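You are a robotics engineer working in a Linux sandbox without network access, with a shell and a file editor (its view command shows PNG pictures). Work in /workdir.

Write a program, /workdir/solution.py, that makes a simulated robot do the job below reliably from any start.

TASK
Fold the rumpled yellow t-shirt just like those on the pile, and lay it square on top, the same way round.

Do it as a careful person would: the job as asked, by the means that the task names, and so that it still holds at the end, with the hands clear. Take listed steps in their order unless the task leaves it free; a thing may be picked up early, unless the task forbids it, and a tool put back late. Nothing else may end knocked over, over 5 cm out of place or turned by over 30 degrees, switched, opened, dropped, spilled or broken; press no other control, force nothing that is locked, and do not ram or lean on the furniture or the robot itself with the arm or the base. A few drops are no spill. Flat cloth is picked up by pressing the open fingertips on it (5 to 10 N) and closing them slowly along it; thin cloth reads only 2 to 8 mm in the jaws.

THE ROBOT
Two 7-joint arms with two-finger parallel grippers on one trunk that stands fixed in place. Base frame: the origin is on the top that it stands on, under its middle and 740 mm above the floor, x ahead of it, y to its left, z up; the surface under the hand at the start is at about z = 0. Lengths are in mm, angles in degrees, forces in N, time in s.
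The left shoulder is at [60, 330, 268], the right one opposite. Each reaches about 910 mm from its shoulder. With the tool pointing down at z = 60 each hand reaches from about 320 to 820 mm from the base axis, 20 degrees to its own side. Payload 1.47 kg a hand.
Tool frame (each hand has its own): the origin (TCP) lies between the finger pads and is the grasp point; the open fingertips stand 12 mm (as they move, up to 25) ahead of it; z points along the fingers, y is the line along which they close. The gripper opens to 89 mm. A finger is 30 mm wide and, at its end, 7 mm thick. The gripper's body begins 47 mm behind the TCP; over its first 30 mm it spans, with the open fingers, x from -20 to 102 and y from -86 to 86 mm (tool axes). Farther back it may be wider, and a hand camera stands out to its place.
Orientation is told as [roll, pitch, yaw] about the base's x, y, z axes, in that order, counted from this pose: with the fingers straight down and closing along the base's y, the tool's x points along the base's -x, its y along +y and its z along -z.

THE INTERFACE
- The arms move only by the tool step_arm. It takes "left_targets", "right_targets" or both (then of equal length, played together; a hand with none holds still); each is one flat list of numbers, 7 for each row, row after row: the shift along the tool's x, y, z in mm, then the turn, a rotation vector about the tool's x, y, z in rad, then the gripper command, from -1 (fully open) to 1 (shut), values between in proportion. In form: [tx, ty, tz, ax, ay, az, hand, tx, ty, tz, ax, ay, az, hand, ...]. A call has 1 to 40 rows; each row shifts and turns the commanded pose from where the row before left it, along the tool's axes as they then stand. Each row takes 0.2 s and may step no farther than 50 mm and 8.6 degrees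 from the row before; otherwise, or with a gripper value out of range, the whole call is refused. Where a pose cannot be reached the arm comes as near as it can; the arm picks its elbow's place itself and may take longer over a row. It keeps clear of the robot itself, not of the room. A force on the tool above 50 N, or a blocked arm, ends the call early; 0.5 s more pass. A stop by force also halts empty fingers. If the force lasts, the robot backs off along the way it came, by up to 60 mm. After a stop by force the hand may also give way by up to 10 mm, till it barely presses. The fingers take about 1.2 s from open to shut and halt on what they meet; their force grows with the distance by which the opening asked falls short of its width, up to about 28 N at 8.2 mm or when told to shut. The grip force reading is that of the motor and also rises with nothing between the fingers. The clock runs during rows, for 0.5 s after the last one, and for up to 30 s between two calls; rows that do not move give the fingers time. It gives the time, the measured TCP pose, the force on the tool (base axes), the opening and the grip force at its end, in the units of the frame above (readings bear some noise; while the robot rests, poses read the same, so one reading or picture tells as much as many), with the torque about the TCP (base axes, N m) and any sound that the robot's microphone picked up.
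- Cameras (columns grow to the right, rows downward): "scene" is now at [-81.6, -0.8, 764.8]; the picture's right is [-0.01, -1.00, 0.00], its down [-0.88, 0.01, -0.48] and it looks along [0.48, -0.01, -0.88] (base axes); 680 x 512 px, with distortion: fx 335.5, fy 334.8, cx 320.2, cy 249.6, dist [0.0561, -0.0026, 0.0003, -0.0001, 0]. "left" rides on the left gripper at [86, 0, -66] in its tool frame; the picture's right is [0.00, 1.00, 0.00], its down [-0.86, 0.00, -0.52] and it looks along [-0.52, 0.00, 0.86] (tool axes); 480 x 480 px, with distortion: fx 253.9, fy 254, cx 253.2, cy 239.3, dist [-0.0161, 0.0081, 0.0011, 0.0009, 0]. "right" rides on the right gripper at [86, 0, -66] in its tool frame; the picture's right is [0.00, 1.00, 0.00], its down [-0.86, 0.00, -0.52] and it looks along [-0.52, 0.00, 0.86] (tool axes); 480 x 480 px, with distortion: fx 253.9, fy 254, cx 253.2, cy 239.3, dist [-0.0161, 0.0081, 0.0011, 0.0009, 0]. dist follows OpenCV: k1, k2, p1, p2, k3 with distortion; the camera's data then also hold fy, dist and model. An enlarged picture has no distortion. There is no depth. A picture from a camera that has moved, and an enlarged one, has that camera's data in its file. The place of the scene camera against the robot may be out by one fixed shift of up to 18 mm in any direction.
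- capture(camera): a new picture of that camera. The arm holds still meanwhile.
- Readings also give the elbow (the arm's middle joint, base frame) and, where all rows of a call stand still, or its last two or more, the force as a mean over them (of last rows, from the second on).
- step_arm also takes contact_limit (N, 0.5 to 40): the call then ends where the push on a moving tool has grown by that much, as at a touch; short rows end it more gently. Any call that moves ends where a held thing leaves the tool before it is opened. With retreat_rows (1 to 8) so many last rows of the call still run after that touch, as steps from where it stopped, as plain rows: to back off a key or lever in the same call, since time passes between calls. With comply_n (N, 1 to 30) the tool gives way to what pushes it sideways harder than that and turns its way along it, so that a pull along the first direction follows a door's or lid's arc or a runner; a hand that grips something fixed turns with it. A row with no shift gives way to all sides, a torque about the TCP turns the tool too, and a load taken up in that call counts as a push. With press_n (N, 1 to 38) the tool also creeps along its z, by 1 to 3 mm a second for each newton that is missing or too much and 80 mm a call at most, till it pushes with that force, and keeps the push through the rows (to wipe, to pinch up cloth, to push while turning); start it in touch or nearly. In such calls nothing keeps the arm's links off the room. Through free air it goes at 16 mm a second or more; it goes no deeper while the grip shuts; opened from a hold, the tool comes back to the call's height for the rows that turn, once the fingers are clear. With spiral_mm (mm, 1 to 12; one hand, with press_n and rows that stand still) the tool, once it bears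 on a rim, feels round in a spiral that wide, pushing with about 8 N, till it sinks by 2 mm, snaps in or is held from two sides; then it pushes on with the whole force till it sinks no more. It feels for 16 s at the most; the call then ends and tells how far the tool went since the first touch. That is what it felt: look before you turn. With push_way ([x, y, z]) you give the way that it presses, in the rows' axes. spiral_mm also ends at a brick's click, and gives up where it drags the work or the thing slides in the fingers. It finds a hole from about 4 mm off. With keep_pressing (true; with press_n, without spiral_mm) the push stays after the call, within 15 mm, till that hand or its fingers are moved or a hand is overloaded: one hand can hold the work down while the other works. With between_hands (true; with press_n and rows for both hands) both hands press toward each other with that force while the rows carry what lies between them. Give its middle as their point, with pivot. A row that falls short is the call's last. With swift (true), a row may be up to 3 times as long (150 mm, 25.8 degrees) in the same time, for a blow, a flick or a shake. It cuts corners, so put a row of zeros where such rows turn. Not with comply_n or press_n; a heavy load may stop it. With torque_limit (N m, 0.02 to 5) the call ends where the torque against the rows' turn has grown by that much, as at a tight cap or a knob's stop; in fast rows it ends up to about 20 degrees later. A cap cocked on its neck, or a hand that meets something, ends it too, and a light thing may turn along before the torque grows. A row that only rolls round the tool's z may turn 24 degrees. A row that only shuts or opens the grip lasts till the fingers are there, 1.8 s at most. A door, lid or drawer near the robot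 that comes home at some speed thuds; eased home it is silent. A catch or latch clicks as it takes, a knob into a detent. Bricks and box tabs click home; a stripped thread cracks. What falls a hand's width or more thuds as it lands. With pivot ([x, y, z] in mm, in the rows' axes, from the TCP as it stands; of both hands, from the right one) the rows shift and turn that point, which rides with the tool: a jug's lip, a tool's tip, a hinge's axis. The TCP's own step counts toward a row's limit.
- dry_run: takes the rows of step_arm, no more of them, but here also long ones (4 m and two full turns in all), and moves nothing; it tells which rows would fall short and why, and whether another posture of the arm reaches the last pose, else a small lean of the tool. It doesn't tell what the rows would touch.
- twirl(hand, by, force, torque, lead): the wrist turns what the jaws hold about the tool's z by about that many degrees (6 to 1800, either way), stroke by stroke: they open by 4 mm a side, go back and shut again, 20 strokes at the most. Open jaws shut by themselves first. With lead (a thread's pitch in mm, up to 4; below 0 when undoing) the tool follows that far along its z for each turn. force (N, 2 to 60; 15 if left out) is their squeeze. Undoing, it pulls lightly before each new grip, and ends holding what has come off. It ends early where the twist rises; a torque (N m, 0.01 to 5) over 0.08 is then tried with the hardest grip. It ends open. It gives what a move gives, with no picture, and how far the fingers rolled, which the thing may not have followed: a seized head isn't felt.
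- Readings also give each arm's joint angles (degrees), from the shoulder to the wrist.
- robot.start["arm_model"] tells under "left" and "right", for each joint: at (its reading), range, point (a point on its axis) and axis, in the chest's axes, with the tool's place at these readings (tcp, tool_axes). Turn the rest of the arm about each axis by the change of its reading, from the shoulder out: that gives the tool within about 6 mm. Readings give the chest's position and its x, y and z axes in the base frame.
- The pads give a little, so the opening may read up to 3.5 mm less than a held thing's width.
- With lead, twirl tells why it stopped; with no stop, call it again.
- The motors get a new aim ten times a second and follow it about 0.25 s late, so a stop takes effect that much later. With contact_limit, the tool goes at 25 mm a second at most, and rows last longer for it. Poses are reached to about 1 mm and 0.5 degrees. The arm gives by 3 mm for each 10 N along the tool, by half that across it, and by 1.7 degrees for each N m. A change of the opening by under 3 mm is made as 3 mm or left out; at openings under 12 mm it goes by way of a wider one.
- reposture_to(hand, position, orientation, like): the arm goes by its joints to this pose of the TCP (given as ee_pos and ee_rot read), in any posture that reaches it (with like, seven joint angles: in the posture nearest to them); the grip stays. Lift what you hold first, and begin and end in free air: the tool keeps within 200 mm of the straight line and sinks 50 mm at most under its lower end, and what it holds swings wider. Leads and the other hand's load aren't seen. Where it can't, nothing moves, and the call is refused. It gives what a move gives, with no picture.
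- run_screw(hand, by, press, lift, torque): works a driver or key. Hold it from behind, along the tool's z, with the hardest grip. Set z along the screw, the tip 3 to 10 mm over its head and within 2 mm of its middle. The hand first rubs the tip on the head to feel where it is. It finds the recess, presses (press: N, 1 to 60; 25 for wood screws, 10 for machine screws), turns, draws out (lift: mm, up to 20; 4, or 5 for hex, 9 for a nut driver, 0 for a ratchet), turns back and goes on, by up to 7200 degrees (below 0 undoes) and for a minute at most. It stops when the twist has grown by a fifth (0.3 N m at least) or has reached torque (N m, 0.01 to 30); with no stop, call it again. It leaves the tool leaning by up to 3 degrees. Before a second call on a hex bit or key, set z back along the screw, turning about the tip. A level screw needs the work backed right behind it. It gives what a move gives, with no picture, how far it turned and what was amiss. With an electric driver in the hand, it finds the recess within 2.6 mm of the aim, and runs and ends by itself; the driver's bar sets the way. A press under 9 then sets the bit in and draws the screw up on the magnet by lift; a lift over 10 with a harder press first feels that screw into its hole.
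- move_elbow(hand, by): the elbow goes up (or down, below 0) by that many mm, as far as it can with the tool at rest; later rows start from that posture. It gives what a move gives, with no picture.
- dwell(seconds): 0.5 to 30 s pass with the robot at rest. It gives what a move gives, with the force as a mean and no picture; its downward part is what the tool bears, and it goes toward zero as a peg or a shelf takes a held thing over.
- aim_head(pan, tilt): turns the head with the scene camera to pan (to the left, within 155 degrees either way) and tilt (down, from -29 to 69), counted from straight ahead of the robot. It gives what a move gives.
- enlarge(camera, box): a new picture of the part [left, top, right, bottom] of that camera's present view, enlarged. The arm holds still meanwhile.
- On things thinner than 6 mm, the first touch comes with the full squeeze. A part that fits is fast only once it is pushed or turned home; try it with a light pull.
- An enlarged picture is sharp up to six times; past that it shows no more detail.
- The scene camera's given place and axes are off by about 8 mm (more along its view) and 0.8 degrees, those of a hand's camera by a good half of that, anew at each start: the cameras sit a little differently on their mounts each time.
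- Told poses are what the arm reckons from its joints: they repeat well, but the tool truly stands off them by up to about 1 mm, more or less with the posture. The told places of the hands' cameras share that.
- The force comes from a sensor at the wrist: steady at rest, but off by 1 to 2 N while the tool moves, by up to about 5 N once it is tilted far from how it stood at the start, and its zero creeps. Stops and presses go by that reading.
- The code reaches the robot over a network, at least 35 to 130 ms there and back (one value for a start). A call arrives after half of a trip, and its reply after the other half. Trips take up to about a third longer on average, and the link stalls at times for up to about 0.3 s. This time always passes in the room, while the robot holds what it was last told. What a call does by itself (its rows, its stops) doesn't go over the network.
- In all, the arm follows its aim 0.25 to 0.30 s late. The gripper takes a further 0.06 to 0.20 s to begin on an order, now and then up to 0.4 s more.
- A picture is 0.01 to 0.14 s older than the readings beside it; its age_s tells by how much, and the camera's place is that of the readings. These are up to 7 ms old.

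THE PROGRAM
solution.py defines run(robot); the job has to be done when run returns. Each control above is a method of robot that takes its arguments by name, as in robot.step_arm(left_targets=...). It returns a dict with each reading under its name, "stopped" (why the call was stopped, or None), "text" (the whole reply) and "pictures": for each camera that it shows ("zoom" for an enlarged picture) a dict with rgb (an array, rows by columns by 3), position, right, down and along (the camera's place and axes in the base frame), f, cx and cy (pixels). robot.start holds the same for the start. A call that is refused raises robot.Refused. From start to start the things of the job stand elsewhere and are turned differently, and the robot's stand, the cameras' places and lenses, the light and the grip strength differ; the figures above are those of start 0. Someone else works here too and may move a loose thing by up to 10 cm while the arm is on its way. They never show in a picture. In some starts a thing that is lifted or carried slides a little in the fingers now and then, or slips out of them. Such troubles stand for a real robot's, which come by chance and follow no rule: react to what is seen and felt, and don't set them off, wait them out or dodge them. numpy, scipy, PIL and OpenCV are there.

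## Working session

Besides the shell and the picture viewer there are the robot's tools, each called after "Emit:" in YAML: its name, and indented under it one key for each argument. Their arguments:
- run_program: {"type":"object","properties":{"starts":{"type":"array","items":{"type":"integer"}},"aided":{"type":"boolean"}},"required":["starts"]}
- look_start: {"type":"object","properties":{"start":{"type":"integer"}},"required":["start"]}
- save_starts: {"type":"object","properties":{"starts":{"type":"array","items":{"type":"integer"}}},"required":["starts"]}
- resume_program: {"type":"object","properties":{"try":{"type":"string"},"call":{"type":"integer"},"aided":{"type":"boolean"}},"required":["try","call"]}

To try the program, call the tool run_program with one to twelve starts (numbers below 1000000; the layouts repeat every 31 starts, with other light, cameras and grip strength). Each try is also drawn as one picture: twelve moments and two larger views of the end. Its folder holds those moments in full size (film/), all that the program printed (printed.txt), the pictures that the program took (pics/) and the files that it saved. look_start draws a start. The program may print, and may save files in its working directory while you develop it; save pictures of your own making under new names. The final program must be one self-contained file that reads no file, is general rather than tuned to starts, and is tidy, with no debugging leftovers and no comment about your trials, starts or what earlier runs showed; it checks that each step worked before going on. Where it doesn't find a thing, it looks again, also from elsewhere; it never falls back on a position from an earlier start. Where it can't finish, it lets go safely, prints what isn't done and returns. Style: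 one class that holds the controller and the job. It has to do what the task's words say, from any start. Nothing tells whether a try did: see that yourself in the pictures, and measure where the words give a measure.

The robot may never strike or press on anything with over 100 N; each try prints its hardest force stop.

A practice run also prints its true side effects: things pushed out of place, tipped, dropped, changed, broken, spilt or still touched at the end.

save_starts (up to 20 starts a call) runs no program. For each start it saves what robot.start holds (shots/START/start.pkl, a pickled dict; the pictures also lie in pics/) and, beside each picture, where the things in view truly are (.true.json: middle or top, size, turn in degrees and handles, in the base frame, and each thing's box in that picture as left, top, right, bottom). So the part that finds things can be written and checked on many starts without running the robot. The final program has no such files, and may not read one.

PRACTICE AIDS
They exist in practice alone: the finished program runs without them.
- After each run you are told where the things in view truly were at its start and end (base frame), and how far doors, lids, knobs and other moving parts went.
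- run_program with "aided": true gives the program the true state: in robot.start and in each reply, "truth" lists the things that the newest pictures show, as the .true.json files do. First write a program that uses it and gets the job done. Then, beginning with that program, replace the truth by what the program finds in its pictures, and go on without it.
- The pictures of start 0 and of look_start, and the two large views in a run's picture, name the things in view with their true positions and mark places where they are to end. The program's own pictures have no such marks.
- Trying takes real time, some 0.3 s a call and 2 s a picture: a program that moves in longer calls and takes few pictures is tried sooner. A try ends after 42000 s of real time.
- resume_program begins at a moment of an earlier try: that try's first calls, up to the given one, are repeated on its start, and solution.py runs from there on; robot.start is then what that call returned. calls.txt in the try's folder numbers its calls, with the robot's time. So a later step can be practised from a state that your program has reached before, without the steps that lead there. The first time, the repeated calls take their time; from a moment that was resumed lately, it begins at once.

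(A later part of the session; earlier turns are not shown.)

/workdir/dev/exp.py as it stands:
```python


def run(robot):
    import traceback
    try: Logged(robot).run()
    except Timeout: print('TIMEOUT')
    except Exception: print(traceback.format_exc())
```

View /tmp/b.png

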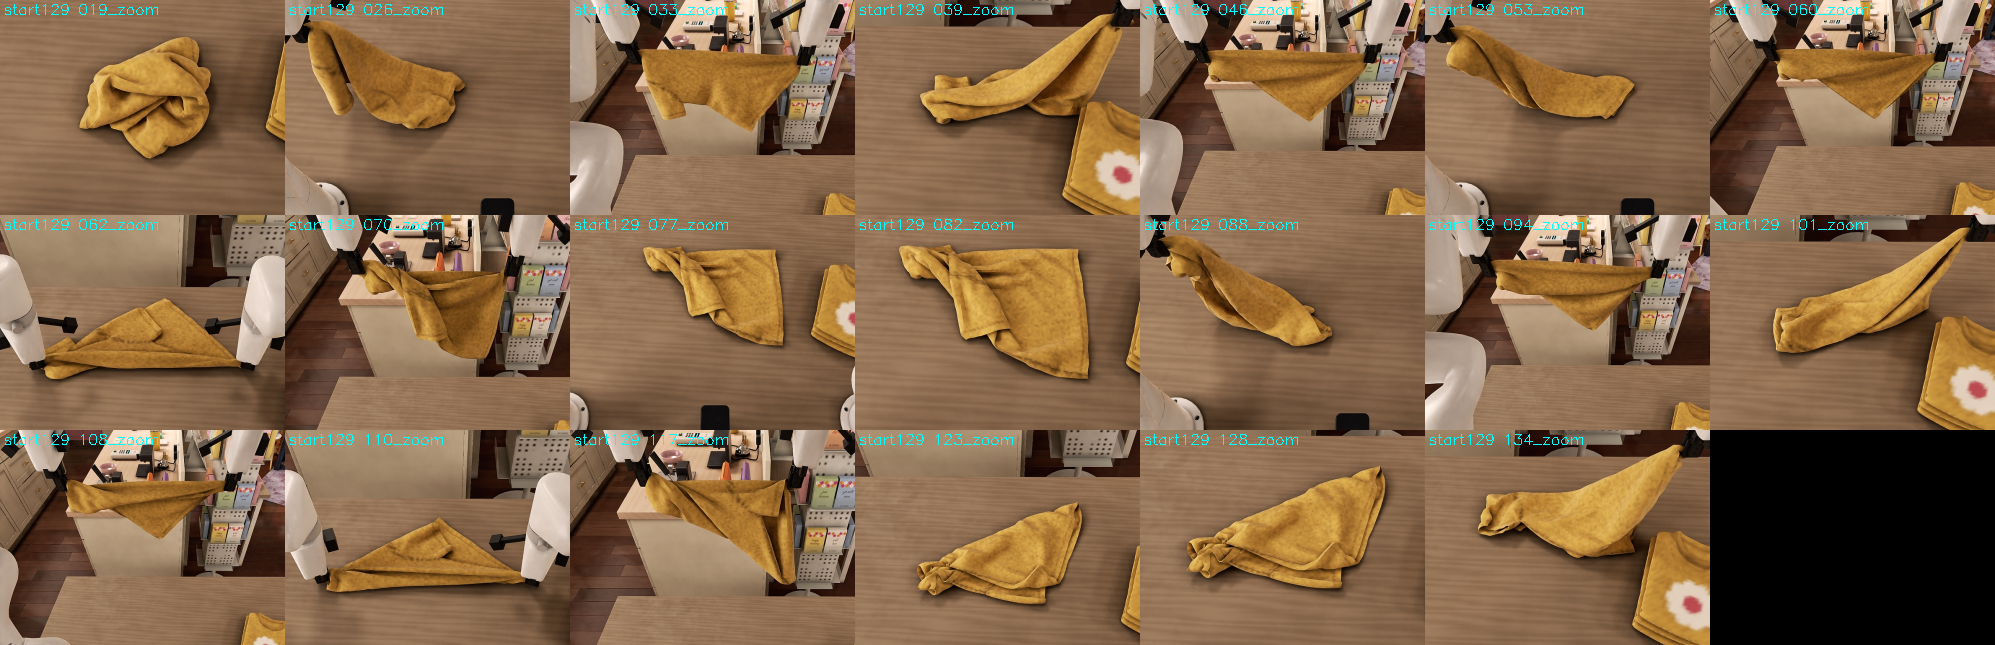

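View /tmp/a.png

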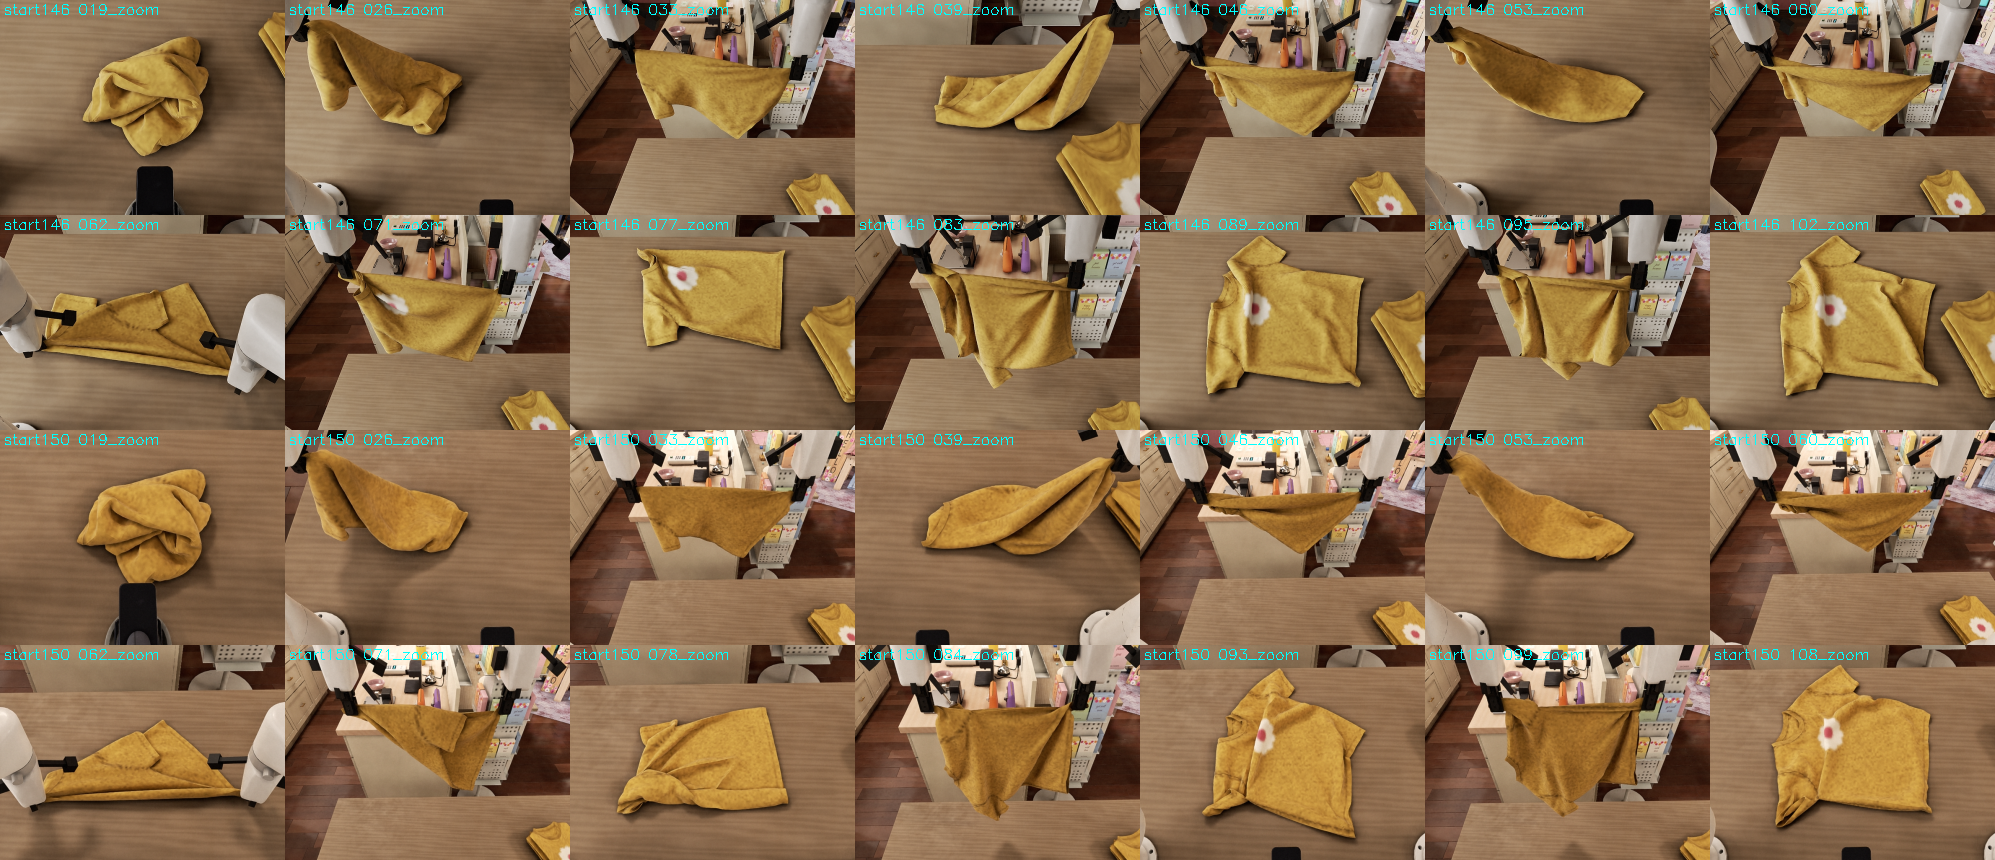

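```bash
cd /workdir/dev; ls -la; wc -l core.py job.py log.py exp.py; cat core.py
```

```text
total 484
drwxr-xr-x 2 agent agent   4096 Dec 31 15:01 .
drwxr-xr-x 7 agent agent   4096 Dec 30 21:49 ..
-rw-r--r-- 1 agent agent   2957 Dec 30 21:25 base.py
-rw-r--r-- 1 agent agent    505 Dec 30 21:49 col.py
-rw-r--r-- 1 agent agent  32377 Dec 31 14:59 core.py
-rw-r--r-- 1 agent agent  27893 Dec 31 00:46 core_v1.py
-rw-r--r-- 1 agent agent  30554 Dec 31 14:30 core_v2.py
-rw-r--r-- 1 agent agent    367 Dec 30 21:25 e1.py
-rw-r--r-- 1 agent agent   2258 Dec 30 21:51 e2.py
-rw-r--r-- 1 agent agent   1688 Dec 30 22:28 e3.py
-rw-r--r-- 1 agent agent   5069 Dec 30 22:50 e4.py
-rw-r--r-- 1 agent agent    189 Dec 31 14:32 ed.py
-rw-r--r-- 1 agent agent    157 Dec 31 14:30 exp.py
-rw-r--r-- 1 agent agent    882 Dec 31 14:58 fit2.py
-rw-r--r-- 1 agent agent    849 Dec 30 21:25 geo.py
-rw-r--r-- 1 agent agent    272 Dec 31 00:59 half.npy
-rw-r--r-- 1 agent agent  36156 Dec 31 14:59 job.py
-rw-r--r-- 1 agent agent  30291 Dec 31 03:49 job_v1.py
-rw-r--r-- 1 agent agent   3641 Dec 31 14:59 k1.py
-rw-r--r-- 1 agent agent   1946 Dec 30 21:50 kin.py
-rw-r--r-- 1 agent agent   7082 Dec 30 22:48 layouts.pkl
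-rw-r--r-- 1 agent agent    778 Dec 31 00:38 ld.py
-rw-r--r-- 1 agent agent   1908 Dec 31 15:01 log.py
-rw-r--r-- 1 agent agent    783 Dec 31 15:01 m2.py
-rw-r--r-- 1 agent agent    634 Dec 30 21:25 maps.py
-rw-r--r-- 1 agent agent   1235 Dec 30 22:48 mklay.py
-rw-r--r-- 1 agent agent   1888 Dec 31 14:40 mkprobe.py
-rw-r--r-- 1 agent agent   1853 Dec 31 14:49 mkprobe2.py
-rw-r--r-- 1 agent agent   1162 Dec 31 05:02 mkres.py
-rw-r--r-- 1 agent agent  12085 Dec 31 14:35 mock.py
-rw-r--r-- 1 agent agent   1633 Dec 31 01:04 mock2.py
-rw-r--r-- 1 agent agent    705 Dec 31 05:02 mockres.py
-rw-r--r-- 1 agent agent    753 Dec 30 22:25 mont.py
-rw-r--r-- 1 agent agent   1727 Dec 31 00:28 p1.py
-rw-r--r-- 1 agent agent    378 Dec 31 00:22 pics.py
-rw-r--r-- 1 agent agent 146781 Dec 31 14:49 probe2.pkl
-rw-r--r-- 1 agent agent    384 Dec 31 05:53 show.py
-rw-r--r-- 1 agent agent   1141 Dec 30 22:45 t1.py
-rw-r--r-- 1 agent agent    953 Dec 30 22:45 t2.py
-rw-r--r-- 1 agent agent    939 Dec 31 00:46 t3.py
-rw-r--r-- 1 agent agent   2210 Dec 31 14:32 t4.py
-rw-r--r-- 1 agent agent   1241 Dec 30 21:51 vis.py
-rw-r--r-- 1 agent agent   1848 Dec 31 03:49 x1.py
-rw-r--r-- 1 agent agent   4825 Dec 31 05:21 x2.py
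-rw-r--r-- 1 agent agent   3171 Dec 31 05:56 x3.py
  618 core.py
  639 job.py
   32 log.py
    7 exp.py
 1296 total
"""Spread out a rumpled t-shirt, fold it like those on the pile and lay it on top."""
import itertools

import cv2
import numpy as np
from scipy import ndimage, optimize
from scipy.spatial.transform import Rotation

HANDS = ("left", "right")
OTHER = {"left": "right", "right": "left"}
SIDE = {"left": 1, "right": -1}
SHOULDER = {"left": np.array([60.0, 330.0]), "right": np.array([60.0, -330.0])}
SHOULDER_Z = 268.0
SHOULDER_MARGIN = 25.0      # the robot keeps this much more room round an upper arm than it fills
OPEN = 88.8                 # widest opening of the jaws
TIP = 24.5                  # how far nearly shut fingertips stand ahead of the TCP
TWIST = 150.0               # how far a wrist may be wound either way
CELL = 2.0                  # size of a cell in the plan views of the table
PLAN_CORNER = np.array([-100.0, -800.0])
PLAN_SHAPE = (550, 800)
HEAD_TILT = 52.0
PINCH = 50.0                # opening at which the fingertips are set on cloth
DRAW = 330.0                # how far one hand drags the shirt to lay its lower end out
SWAP_RUN = 330.0            # how far the hem is dragged when it is only put down
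ATTEMPTS = 10
LAST_START = 700.0          # the time after which no new attempt is begun

# The flat shirt, as (from the hem towards the collar, to the left of its middle line).
SHIRT_SIDE = np.array([[0, 159], [258, 160], [255, 200], [338, 253], [392, 138], [427, 62], [440, 50]], float)
SHIRT = np.vstack([SHIRT_SIDE, [[421, 0]], SHIRT_SIDE[::-1] * [1, -1]])
CORNERS = [(kind, SHIRT_SIDE[i] * [1, side], direction * side) for side in (1, -1)
           for kind, i, direction in (("hem", 0, 135), ("sleeve", 3, 73), ("cuff", 2, 153))]
SHIRT_DROP = 450.0          # how far it hangs under the hands when held by its hem
DAISY = np.array([290.0, 0.0])
SIDE_CREASE = 86.0          # from the middle line to where a side is pinched
CREASE_ENDS = (14.0, 392.0)
CROSS_CREASE = 232.0        # from the collar's tips to the last crease
CROSS_GRIP = 38.0           # how far inside the folded sides that crease is pinched

# A folded shirt: its whole size, that of its flat top, and where the daisy is on it.
PILE_SIZE = (229.0, 189.0)
FOLDED_SIZE = (216.0, 175.0)
DAISY_OFFSET = 46.0
PILE_TOP = 55.0
FOLDED_HEIGHT = 18.0
FOLDED_OUTLINE = np.array([[-0.5, -0.5], [0.43, -0.5], [0.5, -0.3], [0.5, 0.3], [0.43, 0.5], [-0.5, 0.5]])


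def unit(degrees):
    a = np.radians(degrees)
    return np.stack([np.cos(a), np.sin(a)], -1)


def bearing(v):
    v = np.asarray(v, float)
    return np.degrees(np.arctan2(v[..., 1], v[..., 0]))


def wrap(degrees):
    return (degrees + 180.0) % 360.0 - 180.0


def length(v):
    return np.linalg.norm(v, axis=-1)


def at_height(points, z):
    points = np.asarray(points, float)
    return np.concatenate([points, np.broadcast_to(z, points.shape[:-1])[..., None]], -1)


def placed(points, origin, direction):
    """Points given as (ahead, to the left) in a frame at origin that faces direction."""
    points = np.asarray(points, float)
    return origin + points[..., :1] * unit(direction) + points[..., 1:] * unit(direction + 90)


def local(points, origin, direction):
    """The reverse of placed."""
    return placed(np.asarray(points, float) - origin, 0, -direction)


def rim_points(polygon, spacing):
    """Evenly spaced points along a clockwise polygon, and the outward direction at each."""
    sides = np.roll(polygon, -1, 0) - polygon
    ends = np.cumsum(length(sides))
    way = np.arange(spacing / 2, ends[-1], spacing)
    side = np.searchsorted(ends, way)
    return polygon[side] + sides[side] * (1 - (ends[side] - way) / length(sides)[side])[:, None], bearing(sides)[side] + 90


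def cover(polygon):
    """Points that leave no large part of a polygon out."""
    polygon = np.asarray(polygon, float)
    rim = np.vstack([polygon, rim_points(polygon, 80)[0]])
    return np.vstack([rim, 0.4 * rim[::3] + 0.6 * rim.mean(0)])


class GiveUp(Exception):
    """The job cannot go on."""


class Lost(Exception):
    """A step did not work; the shirt has to be taken up afresh."""


class ShirtFolder:
    def __init__(self, robot):
        self.robot = robot
        self.reading = robot.start
        self.pose = {}
        self.command = {}
        self.camera_error = np.zeros(6)
        self.scene = robot.start["pictures"]["scene"]
        cells = np.stack(np.indices(PLAN_SHAPE), -1)
        self.grid = PLAN_CORNER + CELL * cells
        self.table = None
        self.pile = None
        self.outward = {}
        self.room = self.clear = None
        self.ease, self.aloft = {}, {}
        self.from_pile = None
        self.stage = None
        self.wood = None
        self.way = 1
        self.over_pile = False

    def note(self, *words):
        pass

    # ------------------------------------------------------------------ arms
    # A pose is [x, y, z, heading, lean x, lean y, opening]. The heading is the
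    # side that the hand's camera is on, the jaws close across it, and the lean
    # is how far the fingers point away from straight down.

    @staticmethod
    def reach_lean(hand, poses):
        """The lean along the arm that has to be added so that the wrist is neither too far nor too near."""
        offset = poses[..., :2] - SHOULDER[hand]
        radius = length(offset)
        along = offset / radius[..., None]
        angles = np.arange(-60.0, 80.0, 0.25)
        sine, cosine = np.sin(np.radians(angles)), np.cos(np.radians(angles))
        out = radius[..., None] - 247 * sine - 76 * cosine
        wrist = np.hypot(out, poses[..., 2:3] - SHOULDER_Z + 247 * cosine - 76 * sine)
        least = angles[np.argmin(np.maximum(wrist, 628), -1)]
        most = np.clip(np.minimum(0.45 * (radius - 195), 0.28 * (radius - 195)), -35, 90)
        asked = (poses[..., 4:6] * along).sum(-1)
        return along * (np.clip(asked, least, most) - asked)[..., None]

    def attitude(self, hand, poses):
        lean = np.radians(poses[:, 4:6] + self.reach_lean(hand, poses))
        tilt = Rotation.from_rotvec(np.c_[lean[:, 1], -lean[:, 0], np.zeros(len(lean))])
        return tilt * Rotation.from_euler("z", poses[:, 3], degrees=True) * Rotation.from_euler("x", np.pi)

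    def measured(self, hand):
        turn = Rotation.from_euler("xyz", self.reading[hand + "_ee_rot"], degrees=True)
        return np.array(self.reading[hand + "_ee_pos"], float), turn * Rotation.from_euler("y", np.pi)

    def adopt(self, hand):
        """Take the measured pose for the commanded one."""
        position, turn = self.measured(hand)
        fingers = turn.apply([0, 0, 1])
        lean = unit(bearing(fingers)) * np.degrees(np.arccos(np.clip(-fingers[2], -1, 1)))
        upright = Rotation.from_rotvec(np.radians([-lean[1], lean[0], 0])) * turn
        arm = bearing(position[:2] - SHOULDER[hand])
        guess = self.pose[hand][3] if hand in self.pose else arm + SIDE[hand] * self.reading[hand + "_joint angles"][6]
        heading = guess + wrap(bearing(upright.apply([1, 0, 0])) - guess)
        last = self.pose.get(hand, np.r_[position, heading, lean, OPEN])
        added = self.reach_lean(hand, np.r_[position, last[3:]])
        self.pose[hand] = np.r_[position, heading, lean - added, last[6]]
        self.command[hand] = position, turn

    def goal(self, hand, xy=None, z=None, heading=None, lean=None, opening=None, start=None):
        """The hand's present pose (or start) with some parts changed."""
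        pose = np.array(self.pose[hand] if start is None else start)
        for part, value in ((np.s_[:2], xy), (2, z), (3, heading), (np.s_[4:6], lean), (6, opening)):
            if value is not None:
                pose[part] = value
        return pose

    def sample(self, paths, steps):
        """Cut paths of equally many poses into rows that step no farther than allowed."""
        rows = {hand: [] for hand in paths}
        for leg, step in enumerate(np.broadcast_to(steps, len(next(iter(paths.values()))))):
            turn = np.radians(min(8.2 * max(step, 46) / 46, 24))
            share = np.linspace(0, 1, 41)[:, None]
            ends = {hand: (path[leg - 1] if leg else self.pose[hand], path[leg]) for hand, path in paths.items()}
            cost = np.full(40, 1e-6)
            for hand, (a, b) in ends.items():
                poses = a + share * (b - a)
                turns = self.attitude(hand, poses)
                cost = np.maximum(cost, length(np.diff(poses[:, :3], axis=0)) / step)
                cost = np.maximum(cost, (turns[:-1].inv() * turns[1:]).magnitude() / turn)
            total = np.r_[0, np.cumsum(cost)]
            count = int(np.ceil(total[-1] - 1e-3)) or 1
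            share = np.interp(np.arange(1, count + 1) / count * total[-1], total, share[:, 0])[:, None]
            for hand, (a, b) in ends.items():
                rows[hand].extend(a + share * (b - a))
        return {hand: np.array(poses) for hand, poses in rows.items()}

    def targets(self, hand, poses):
        position, turn = self.command[hand]
        turns = Rotation.concatenate([turn, self.attitude(hand, poses)])
        back = turns[:-1].inv()
        shifts = back.apply(np.diff(np.vstack([position, poses[:, :3]]), axis=0))
        grip = np.clip(1 - 2 * poses[:, 6] / OPEN, -1, 1)
        return np.c_[shifts, (back * turns[1:]).as_rotvec(), grip].ravel().tolist()

    def move(self, paths, steps=46, **options):
        """Move the hands through their poses, together. Returns why the move stopped, or None.

        The steps are the length of a row, for all legs of the paths or for each.
        """
        rows = self.sample({hand: np.atleast_2d(path) for hand, path in paths.items()}, steps)
        if np.max(steps) > 46:
            options["swift"] = True
        for first in range(0, len(next(iter(rows.values()))), 40):
            part = {hand: poses[first:first + 40] for hand, poses in rows.items()}
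            self.reading = self.robot.step_arm(
                **{hand + "_targets": self.targets(hand, poses) for hand, poses in part.items()}, **options)
            stopped = self.reading["stopped"]
            for hand, poses in part.items():
                self.pose[hand] = poses[-1].copy()
                self.command[hand] = poses[-1, :3].copy(), self.attitude(hand, poses[-1:])[0]
                position, turn = self.measured(hand)
                miss = length(position - poses[-1, :3])
                twist = np.degrees((turn.inv() * self.command[hand][1]).magnitude())
                pushed = length(self.force(hand)) > 4
                if stopped or "press_n" in options or miss > (12 if pushed else 2) or twist > 3:
                    self.adopt(hand)
            self.note("move", part, options)
            if stopped:
                return stopped
        return None

    def travel(self, paths, steps=46, tolerance=15):
        """A move that has to arrive."""
        ends = {hand: np.atleast_2d(path)[-1] for hand, path in paths.items()}
        stopped = self.move(paths, steps)
        if stopped or any(length(self.measured(hand)[0] - end[:3]) > tolerance for hand, end in ends.items()):
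            raise Lost(stopped or "a hand did not get to its place")

    def force(self, hand):
        return np.array(self.reading[hand + "_wrist_force"], float)

    def holds(self, hand):
        return self.pose[hand][6] < 1 and self.reading[hand + "_gripper_width"] > 0.7

    def parked(self, hand):
        return np.array([370, 340 * SIDE[hand], 330, 0, 0, 0, 50.0])

    def set_posture(self, hand):
        """Bring the arm to its parking place with the elbow up and the wrist unwound."""
        try:
            self.reading = self.robot.reposture_to(hand=hand, position=self.parked(hand)[:3].tolist(),
                                                   orientation=[0, 0, 180], like=[0, -31, 0, 129, 0, 82, 0])
        except self.robot.Refused as refusal:
            self.note("refused", refusal)
            self.adopt(hand)
            self.move({hand: self.parked(hand)})
        else:
            self.pose[hand] = self.goal(hand, opening=self.reading[hand + "_gripper_width"], start=self.parked(hand))
            self.adopt(hand)

    @staticmethod
    def twist(hand, pose):
        """How far the wrist is wound from its middle."""
        return pose[3] - bearing(pose[:2] - SHOULDER[hand])

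    # --------------------------------------------------------------- cameras

    def project(self, picture, points, error=None):
        """Where points of the base frame show in a picture of the scene camera."""
< truncated lines 328-425 >
...  def calibrate(self):
        """Show the fingertips to the scene camera and correct its place and aim by them."""
        sights = []
        for x, y, z in ((420, 230, 150), (325, 125, 140), (430, 90, 130)):
            poses = {}
            for hand in HANDS:
                position = np.array([x, y * SIDE[hand], z], float)
                ray = position - self.scene["position"]
                ray /= length(ray)
                inward = np.r_[unit(-70 * SIDE[hand]), 0.0]
                fingers = inward - ray * (inward @ ray)
                fingers /= length(fingers)
                lean = unit(bearing(fingers)) * np.degrees(np.arccos(-fingers[2]))
                upright = Rotation.from_rotvec(np.radians([-lean[1], lean[0], 0]))
                heading = wrap(2 * bearing(upright.apply(np.cross(ray, fingers)))) / 2
                poses[hand] = np.r_[position, heading, lean, 0]
            self.move(poses, 110)
            picture = self.zoom([poses[hand][:3] + [d, d, 0] for hand in HANDS for d in (-90, 90)])
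            sights += [(picture, *sight) for hand in HANDS if (sight := self.find_fingertips(hand, picture))]
        if len(sights) < 2:
            raise GiveUp("the scene camera does not show the fingertips")
        spread = np.r_[10, 10, 12, np.radians([0.6, 0.6, 0.6])]

        def misfit(scaled):
            errors = [(self.project(picture, tip, scaled * spread) - pixel) * 800 / picture["f"]
                      for picture, tip, pixel in sights]
            return np.r_[np.ravel(errors), scaled]

        fit = optimize.least_squares(misfit, np.zeros(6), loss="soft_l1", f_scale=2)
        self.camera_error = fit.x * spread
        self.note("calibration", np.round(fit.fun, 1), np.round(self.camera_error, 3))

    # ---------------------------------------------------------------- seeing

    @staticmethod
    def hues(rgb):
        """How much redder than green and how much greener than blue each pixel is, and its brightness."""
        light = np.log(cv2.GaussianBlur(rgb.astype(np.float32), (0, 0), 0.7) + 4)
        return light[..., 0] - light[..., 1], light[..., 1] - light[..., 2], light.max(-1)

    def colours(self, rgb):
        """Masks of the yellow cloth and of the daisy's white petals and red middle."""
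        red, green, light = self.hues(rgb)
        wood_red, wood_green, wood_light = self.wood
        glare = np.maximum(light - 5.42, 0)
        red, green, light = red - wood_red, green - wood_green, light - wood_light
        yellow = (green - 0.5 * red > np.maximum(0.2 - 0.27 * light, 0.08) - glare) & (light > -1.7)
        white = (red + green < -0.3 * (wood_red + wood_green)) & (light > -0.6)
        heart = (red - green > 0.35) & (red > 0.12) & (light > -0.7)
        return yellow, white, heart

    def find_table(self, picture):
        """Learn the table top's colour and find the straight edges where it ends against the darker floor."""
        red, green, light = self.hues(self.plan_view(picture, 0))
        near = (length(self.grid - [300, 0]) < 260) & (green - 0.5 * red < 0.4) & (red > 0.05) & (light > 3.8)
        self.wood = np.array([np.median(layer[near]) for layer in (red, green, light)])
        red, green, light = (cv2.GaussianBlur(layer - mean, (0, 0), 1.5)
                             for layer, mean in zip((red, green, light), self.wood))
        wood = (np.abs(red - 0.5 * green) < 0.09) & (np.abs(green) < 0.2) & (light > -0.9)
        wood = cv2.morphologyEx(wood.astype(np.uint8), cv2.MORPH_OPEN, np.ones((7, 7), np.uint8))
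        floor = (red - 0.5 * green > 0.12) | (light < -1.0)
        rim = (cv2.dilate(wood, np.ones((3, 3), np.uint8)) > wood) & (ndimage.distance_transform_edt(~floor) < 5)
        smooth = cv2.GaussianBlur(wood.astype(np.float32), (0, 0), 3)
        outward = bearing(-np.stack(np.gradient(smooth), -1)[rim])
        points = self.grid[rim] - [250, 0]

        def edge(direction):
            offsets = points[np.abs(wrap(outward - direction)) < 15] @ unit(direction)
            counts = np.convolve(np.bincount((offsets[offsets > 150] / 3).astype(int), minlength=3), [1, 1, 1], "same")
            return counts.max(), 3 * np.argmax(counts) + 1.5

        turn = max(np.arange(0, 90, 0.5), key=lambda a: sum(edge(a + 90 * k)[0] for k in range(4)))
        self.table = np.full(PLAN_SHAPE, 500.0)
        for direction in turn + 90 * np.arange(4):
            support, offset = edge(direction)
            self.note("edge", direction, support, offset)
            if support * CELL > 120:
                self.table = np.minimum(self.table, offset - (self.grid - [250, 0]) @ unit(direction))
        if self.table.min() == 500:
            raise GiveUp("the table's edges are not in sight")

    def pile_outline(self, pile):
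        """The outline of the pile as the scene camera sees it against the level of its top."""
        x, y, direction, height = pile
        corners = placed(FOLDED_OUTLINE * FOLDED_SIZE, np.array([x, y]), direction)
        return self.hull(np.vstack([corners, self.shadow(at_height(corners, 8.0), height)]))

    def find_daisies(self, white, heart):
        labels, _ = ndimage.label(heart & (self.table > 0))
        found = []
        for label in np.flatnonzero(np.bincount(labels.ravel())[1:] * CELL ** 2 > 300) + 1:
            daisy = self.grid[labels == label].mean(0)
            if self.lookup(white, daisy + 30 * unit(np.arange(0, 360, 10))).mean() > 0.7:
                found.append(daisy)
        return found

    def find_pile(self, picture, height):
        """The pile as [x, y, direction of the collar, height], or None. Once known, it is sought near its place."""
        yellow, white, heart = self.colours(self.plan_view(picture, height))
        best, best_quality = None, 0.45
        for daisy in self.find_daisies(white, heart):
            if self.pile is not None and length(daisy - placed([-DAISY_OFFSET, 0], self.pile[:2], self.pile[2])) > 140:
                continue
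            cloth = cv2.GaussianBlur((yellow | (length(self.grid - daisy) < 56)).astype(np.float32), (0, 0), 1.2)

            def contrast(place, margin):
                outline = self.pile_outline(np.r_[place, height])
                rim, outward = rim_points(outline[::-1], 8)
                across = margin * unit(outward)
                step = self.lookup(cloth, rim - across) - self.lookup(cloth, rim + across)
                return step.mean() - 0.01 * length(placed([-DAISY_OFFSET, 0], place[:2], place[2]) - daisy)

            place = max((np.r_[daisy + DAISY_OFFSET * unit(a), a] for a in range(0, 360, 5)),
                        key=lambda guess: contrast(guess, 9))
            for margin in (7, 4):
                place = optimize.minimize(lambda guess: -contrast(guess, margin), place, method="Nelder-Mead", options={
                    "initial_simplex": place + np.vstack([np.zeros(3), np.diag([4, 4, 3])]),
                    "xatol": 0.4, "fatol": 0.002}).x
            quality = contrast(place, 10)
            self.note("pile", np.round(place, 1), round(quality, 2), "daisy", daisy.round())
            if quality > best_quality:
                best, best_quality = np.r_[place, height], quality
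        return best

    def arm_balls(self, hand, pose):
        """Balls [x, y, z, radius] that roughly fill the arm and hand at a pose, the elbow being up."""
        frame = self.attitude(hand, pose[None])[0].as_matrix()
        jaw = pose[6] / 2
        parts = np.array([[0, jaw, 5, 18], [0, -jaw, 5, 18], [0, jaw / 2 + 28, -45, 28], [0, -jaw / 2 - 28, -45, 28],
                          [0, 0, -80, 42], [0, 0, -130, 44], [0, 0, -185, 46], [0, 0, -247, 52],
                          [88, 0, -70, 24], [60, 0, -110, 16], [-50, 0, -120, 26]], float)
        parts[:, :3] = pose[:3] + parts[:, :3] @ frame.T
        shoulder = np.r_[SHOULDER[hand], SHOULDER_Z]
        along = np.r_[unit(bearing(parts[7, :2] - SHOULDER[hand])), 0]
        wrist = parts[7, :3] - 76 * np.cross(np.cross(frame[:, 2], along), frame[:, 2])
        span = np.clip(length(wrist - shoulder), 60, 648)
        rise = np.arctan2(wrist[2] - SHOULDER_Z, (wrist - shoulder) @ along)
        rise += np.arccos((298 ** 2 + span ** 2 - 351 ** 2) / (2 * 298 * span))
        elbow = shoulder + 298 * (np.cos(rise) * along + [0, 0, np.sin(rise)])
        links = [np.c_[np.linspace(a, b, 5), np.full(5, radius)] for a, b, radius in
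                 ((wrist, elbow, 56), (elbow, shoulder, 66), (shoulder, shoulder * [1, 1, 0], 72))]
        return np.vstack([parts, *links])

    def clearance(self, left, right):
        """For each stage of the arms' balls, the least gap between them, or to the camera's post or the pile."""
        gaps = length(left[:, :, None, :3] - right[:, None, :, :3]) - left[:, :, None, 3] - right[:, None, :, 3]
        gaps[:, 16:] -= SHOULDER_MARGIN
        gaps[:, :, 16:] -= SHOULDER_MARGIN
        bodies = np.concatenate(np.broadcast_arrays(left[:, 2:12], right[:, 2:12]), 1)
        from_post = length(bodies[..., :2] - [20, 0]) - 55
        from_pile = np.maximum(self.lookup(self.from_pile, bodies[..., :2]), bodies[..., 2] - self.pile[3])
        return np.minimum(gaps.min((1, 2)), (np.minimum(from_post, from_pile) - bodies[..., 3]).min(1))

    def hidden(self, z=4.0):
        """The part of the level at height z that the arms hide from the scene camera."""
        mask = np.zeros(PLAN_SHAPE, np.uint8)
        eye = self.scene["position"][2]
        for hand in HANDS:
            balls = self.arm_balls(hand, self.pose[hand])
            for ball in balls[balls[:, 2] < eye - 150]:
                centre = self.shadow(ball[:3], z)
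                slant = length(ball[:3] - self.scene["position"]) / (eye - ball[2])
                radius = (ball[3] + 6) * (eye - z) / (eye - ball[2]) / CELL
                axes = int(radius * slant), int(radius)
                angle = 90 - bearing(centre - self.scene["position"][:2])
                cv2.ellipse(mask, tuple(int(c) for c in (centre - PLAN_CORNER)[::-1] / CELL), axes, angle, 0, 360, 1, -1)
        return mask > 0

    def pile_shadow(self, z, margin):
        outline = self.shadow(at_height(self.pile_outline(self.pile), self.pile[3]), z)
        return self.inside_by(self.fill(outline)) > -margin

    def see_shirt(self, picture):
        """Masks of the shirt on the table and of what shows of its daisy."""
        yellow, white, heart = self.colours(self.plan_view(picture))
        allowed = (self.table > -40) & ~self.pile_shadow(4.0, 10)
        yellow = self.despeckled(yellow & allowed)
        daisy = self.hugged((white | heart) & allowed & ~self.hidden(), yellow)
        cloth = cv2.morphologyEx((yellow | daisy).astype(np.uint8), cv2.MORPH_CLOSE, np.ones((5, 5), np.uint8)) > 0
        cloth = ndimage.binary_fill_holes(self.largest(cloth))
        return cloth, daisy & cloth

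    def outline(self, mask):
        contours, _ = cv2.findContours(mask.astype(np.uint8), cv2.RETR_EXTERNAL, cv2.CHAIN_APPROX_NONE)
        return PLAN_CORNER + CELL * max(contours, key=len)[:, 0, ::-1]

    def tips(self, mask, radius=44):
        """Corners that stick out of a mask, as (point, outward direction, angle), sharpest first."""
        reach = int(radius / CELL)
        offsets = np.indices((2 * reach + 1,) * 2) - reach
        disc = (np.hypot(*offsets) <= reach).astype(np.float32)
        layers = [cv2.filter2D(mask.astype(np.float32), -1, disc * k / disc.sum()) for k in (1, *offsets)]
        rim = self.outline(mask)
        share, *pull = (self.lookup(layer, rim) for layer in layers)
        found = []
        for i in np.argsort(share):
            if share[i] < 0.42 and all(length(rim[i] - tip[0]) > 50 for tip in found):
                found.append((rim[i], bearing([-pull[0][i], -pull[1][i]]), 360 * share[i]))
        return found

    def match_shirt(self, cloth, guesses, crease=None):
        """Lay the flat shirt's outline so that most of it runs along the cloth's edge.

        Past the crease, given as a point and the direction of the unseen side, the outline may
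        leave the cloth. Returns [x, y, direction] of the hem's middle and the length matched.
        """
        depth, seen = self.inside_by(cloth), ~self.hidden() & ~self.pile_shadow(4.0, 14)
        rim, outward = rim_points(SHIRT, 12)
        held = np.array([self.pose[hand][:2] for hand in HANDS if self.holds(hand)]).reshape(-1, 2)

        def score(frames):
            origin, direction = frames[..., None, :2], frames[..., None, 2]
            points, across = placed(rim, origin, direction), 6 * unit(outward + direction)
            inner, outer = self.lookup(depth, points - across), self.lookup(depth, points + across)
            off = (inner + outer) / 2
            along = np.clip(1.2 - np.abs(off) / 10, 0, 1) * (inner - outer > 9)
            missing = np.clip(-off / 10 - 0.8, 0, 1) * (0.4 if crease is None else
                                                        1.5 * ((points - crease[0]) @ unit(crease[1]) < -40))
            astray = length(local(held, origin, direction)[..., None, :] - rim).min(-1)
            return 12 * ((along - missing) * self.lookup(seen, points)).sum(-1) - 2 * np.maximum(astray - 50, 0).sum(-1)

        frames = np.array(guesses, float)
        frames = frames[np.argsort(-score(frames))[:10]]
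        nudges = np.indices((3, 3, 3)).reshape(3, -1).T - 1
        for size in (8, 8, 4, 4, 2, 1):
            middles = placed([220, 0], frames[:, :2], frames[:, 2])[:, None] + size * nudges[:, :2]
            directions = frames[:, 2:] + 0.25 * size * nudges[:, 2]
            trials = np.dstack([placed([-220, 0], middles, directions), directions])
            scores = score(trials)
            frames = trials[np.arange(len(frames)), scores.argmax(1)]
        return frames[scores.max(1).argmax()], scores.max()

    def see_hanging(self):
        """How far the shirt hangs under the hands, and whether its daisy faces the robot."""
        a, b = (self.pose[hand][:3] for hand in HANDS)
        along, heights = np.meshgrid(np.arange(-120, length(b - a) + 120, CELL), np.arange(a[2] + 70, -150, -CELL))
        points = at_height(a[:2] + along[..., None] * unit(bearing(b - a)), heights)
        picture = self.zoom(points[::10, ::10])
        yellow, white, heart = self.colours(self.resample(picture, points))
        yellow &= self.lookup(self.pile_shadow(0.0, 12), self.shadow(points, 0.0)) < 0.5
        cloth = self.largest(self.despeckled(yellow & (heights < a[2])))
        if cloth.sum() * CELL ** 2 < 8000:
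            raise Lost("the shirt does not hang from the hands")
        middle = (np.abs(along - length(b - a) / 2) < 110) & (heights < a[2] - 40)
        daisy = self.hugged((white | heart) & middle, cloth)
        self.note("hanging", round(length(b - a)), a[2] - heights[cloth].min(), daisy.sum() * CELL ** 2)
        return a[2] - heights[cloth].min(), daisy.sum() * CELL ** 2 > 900
```

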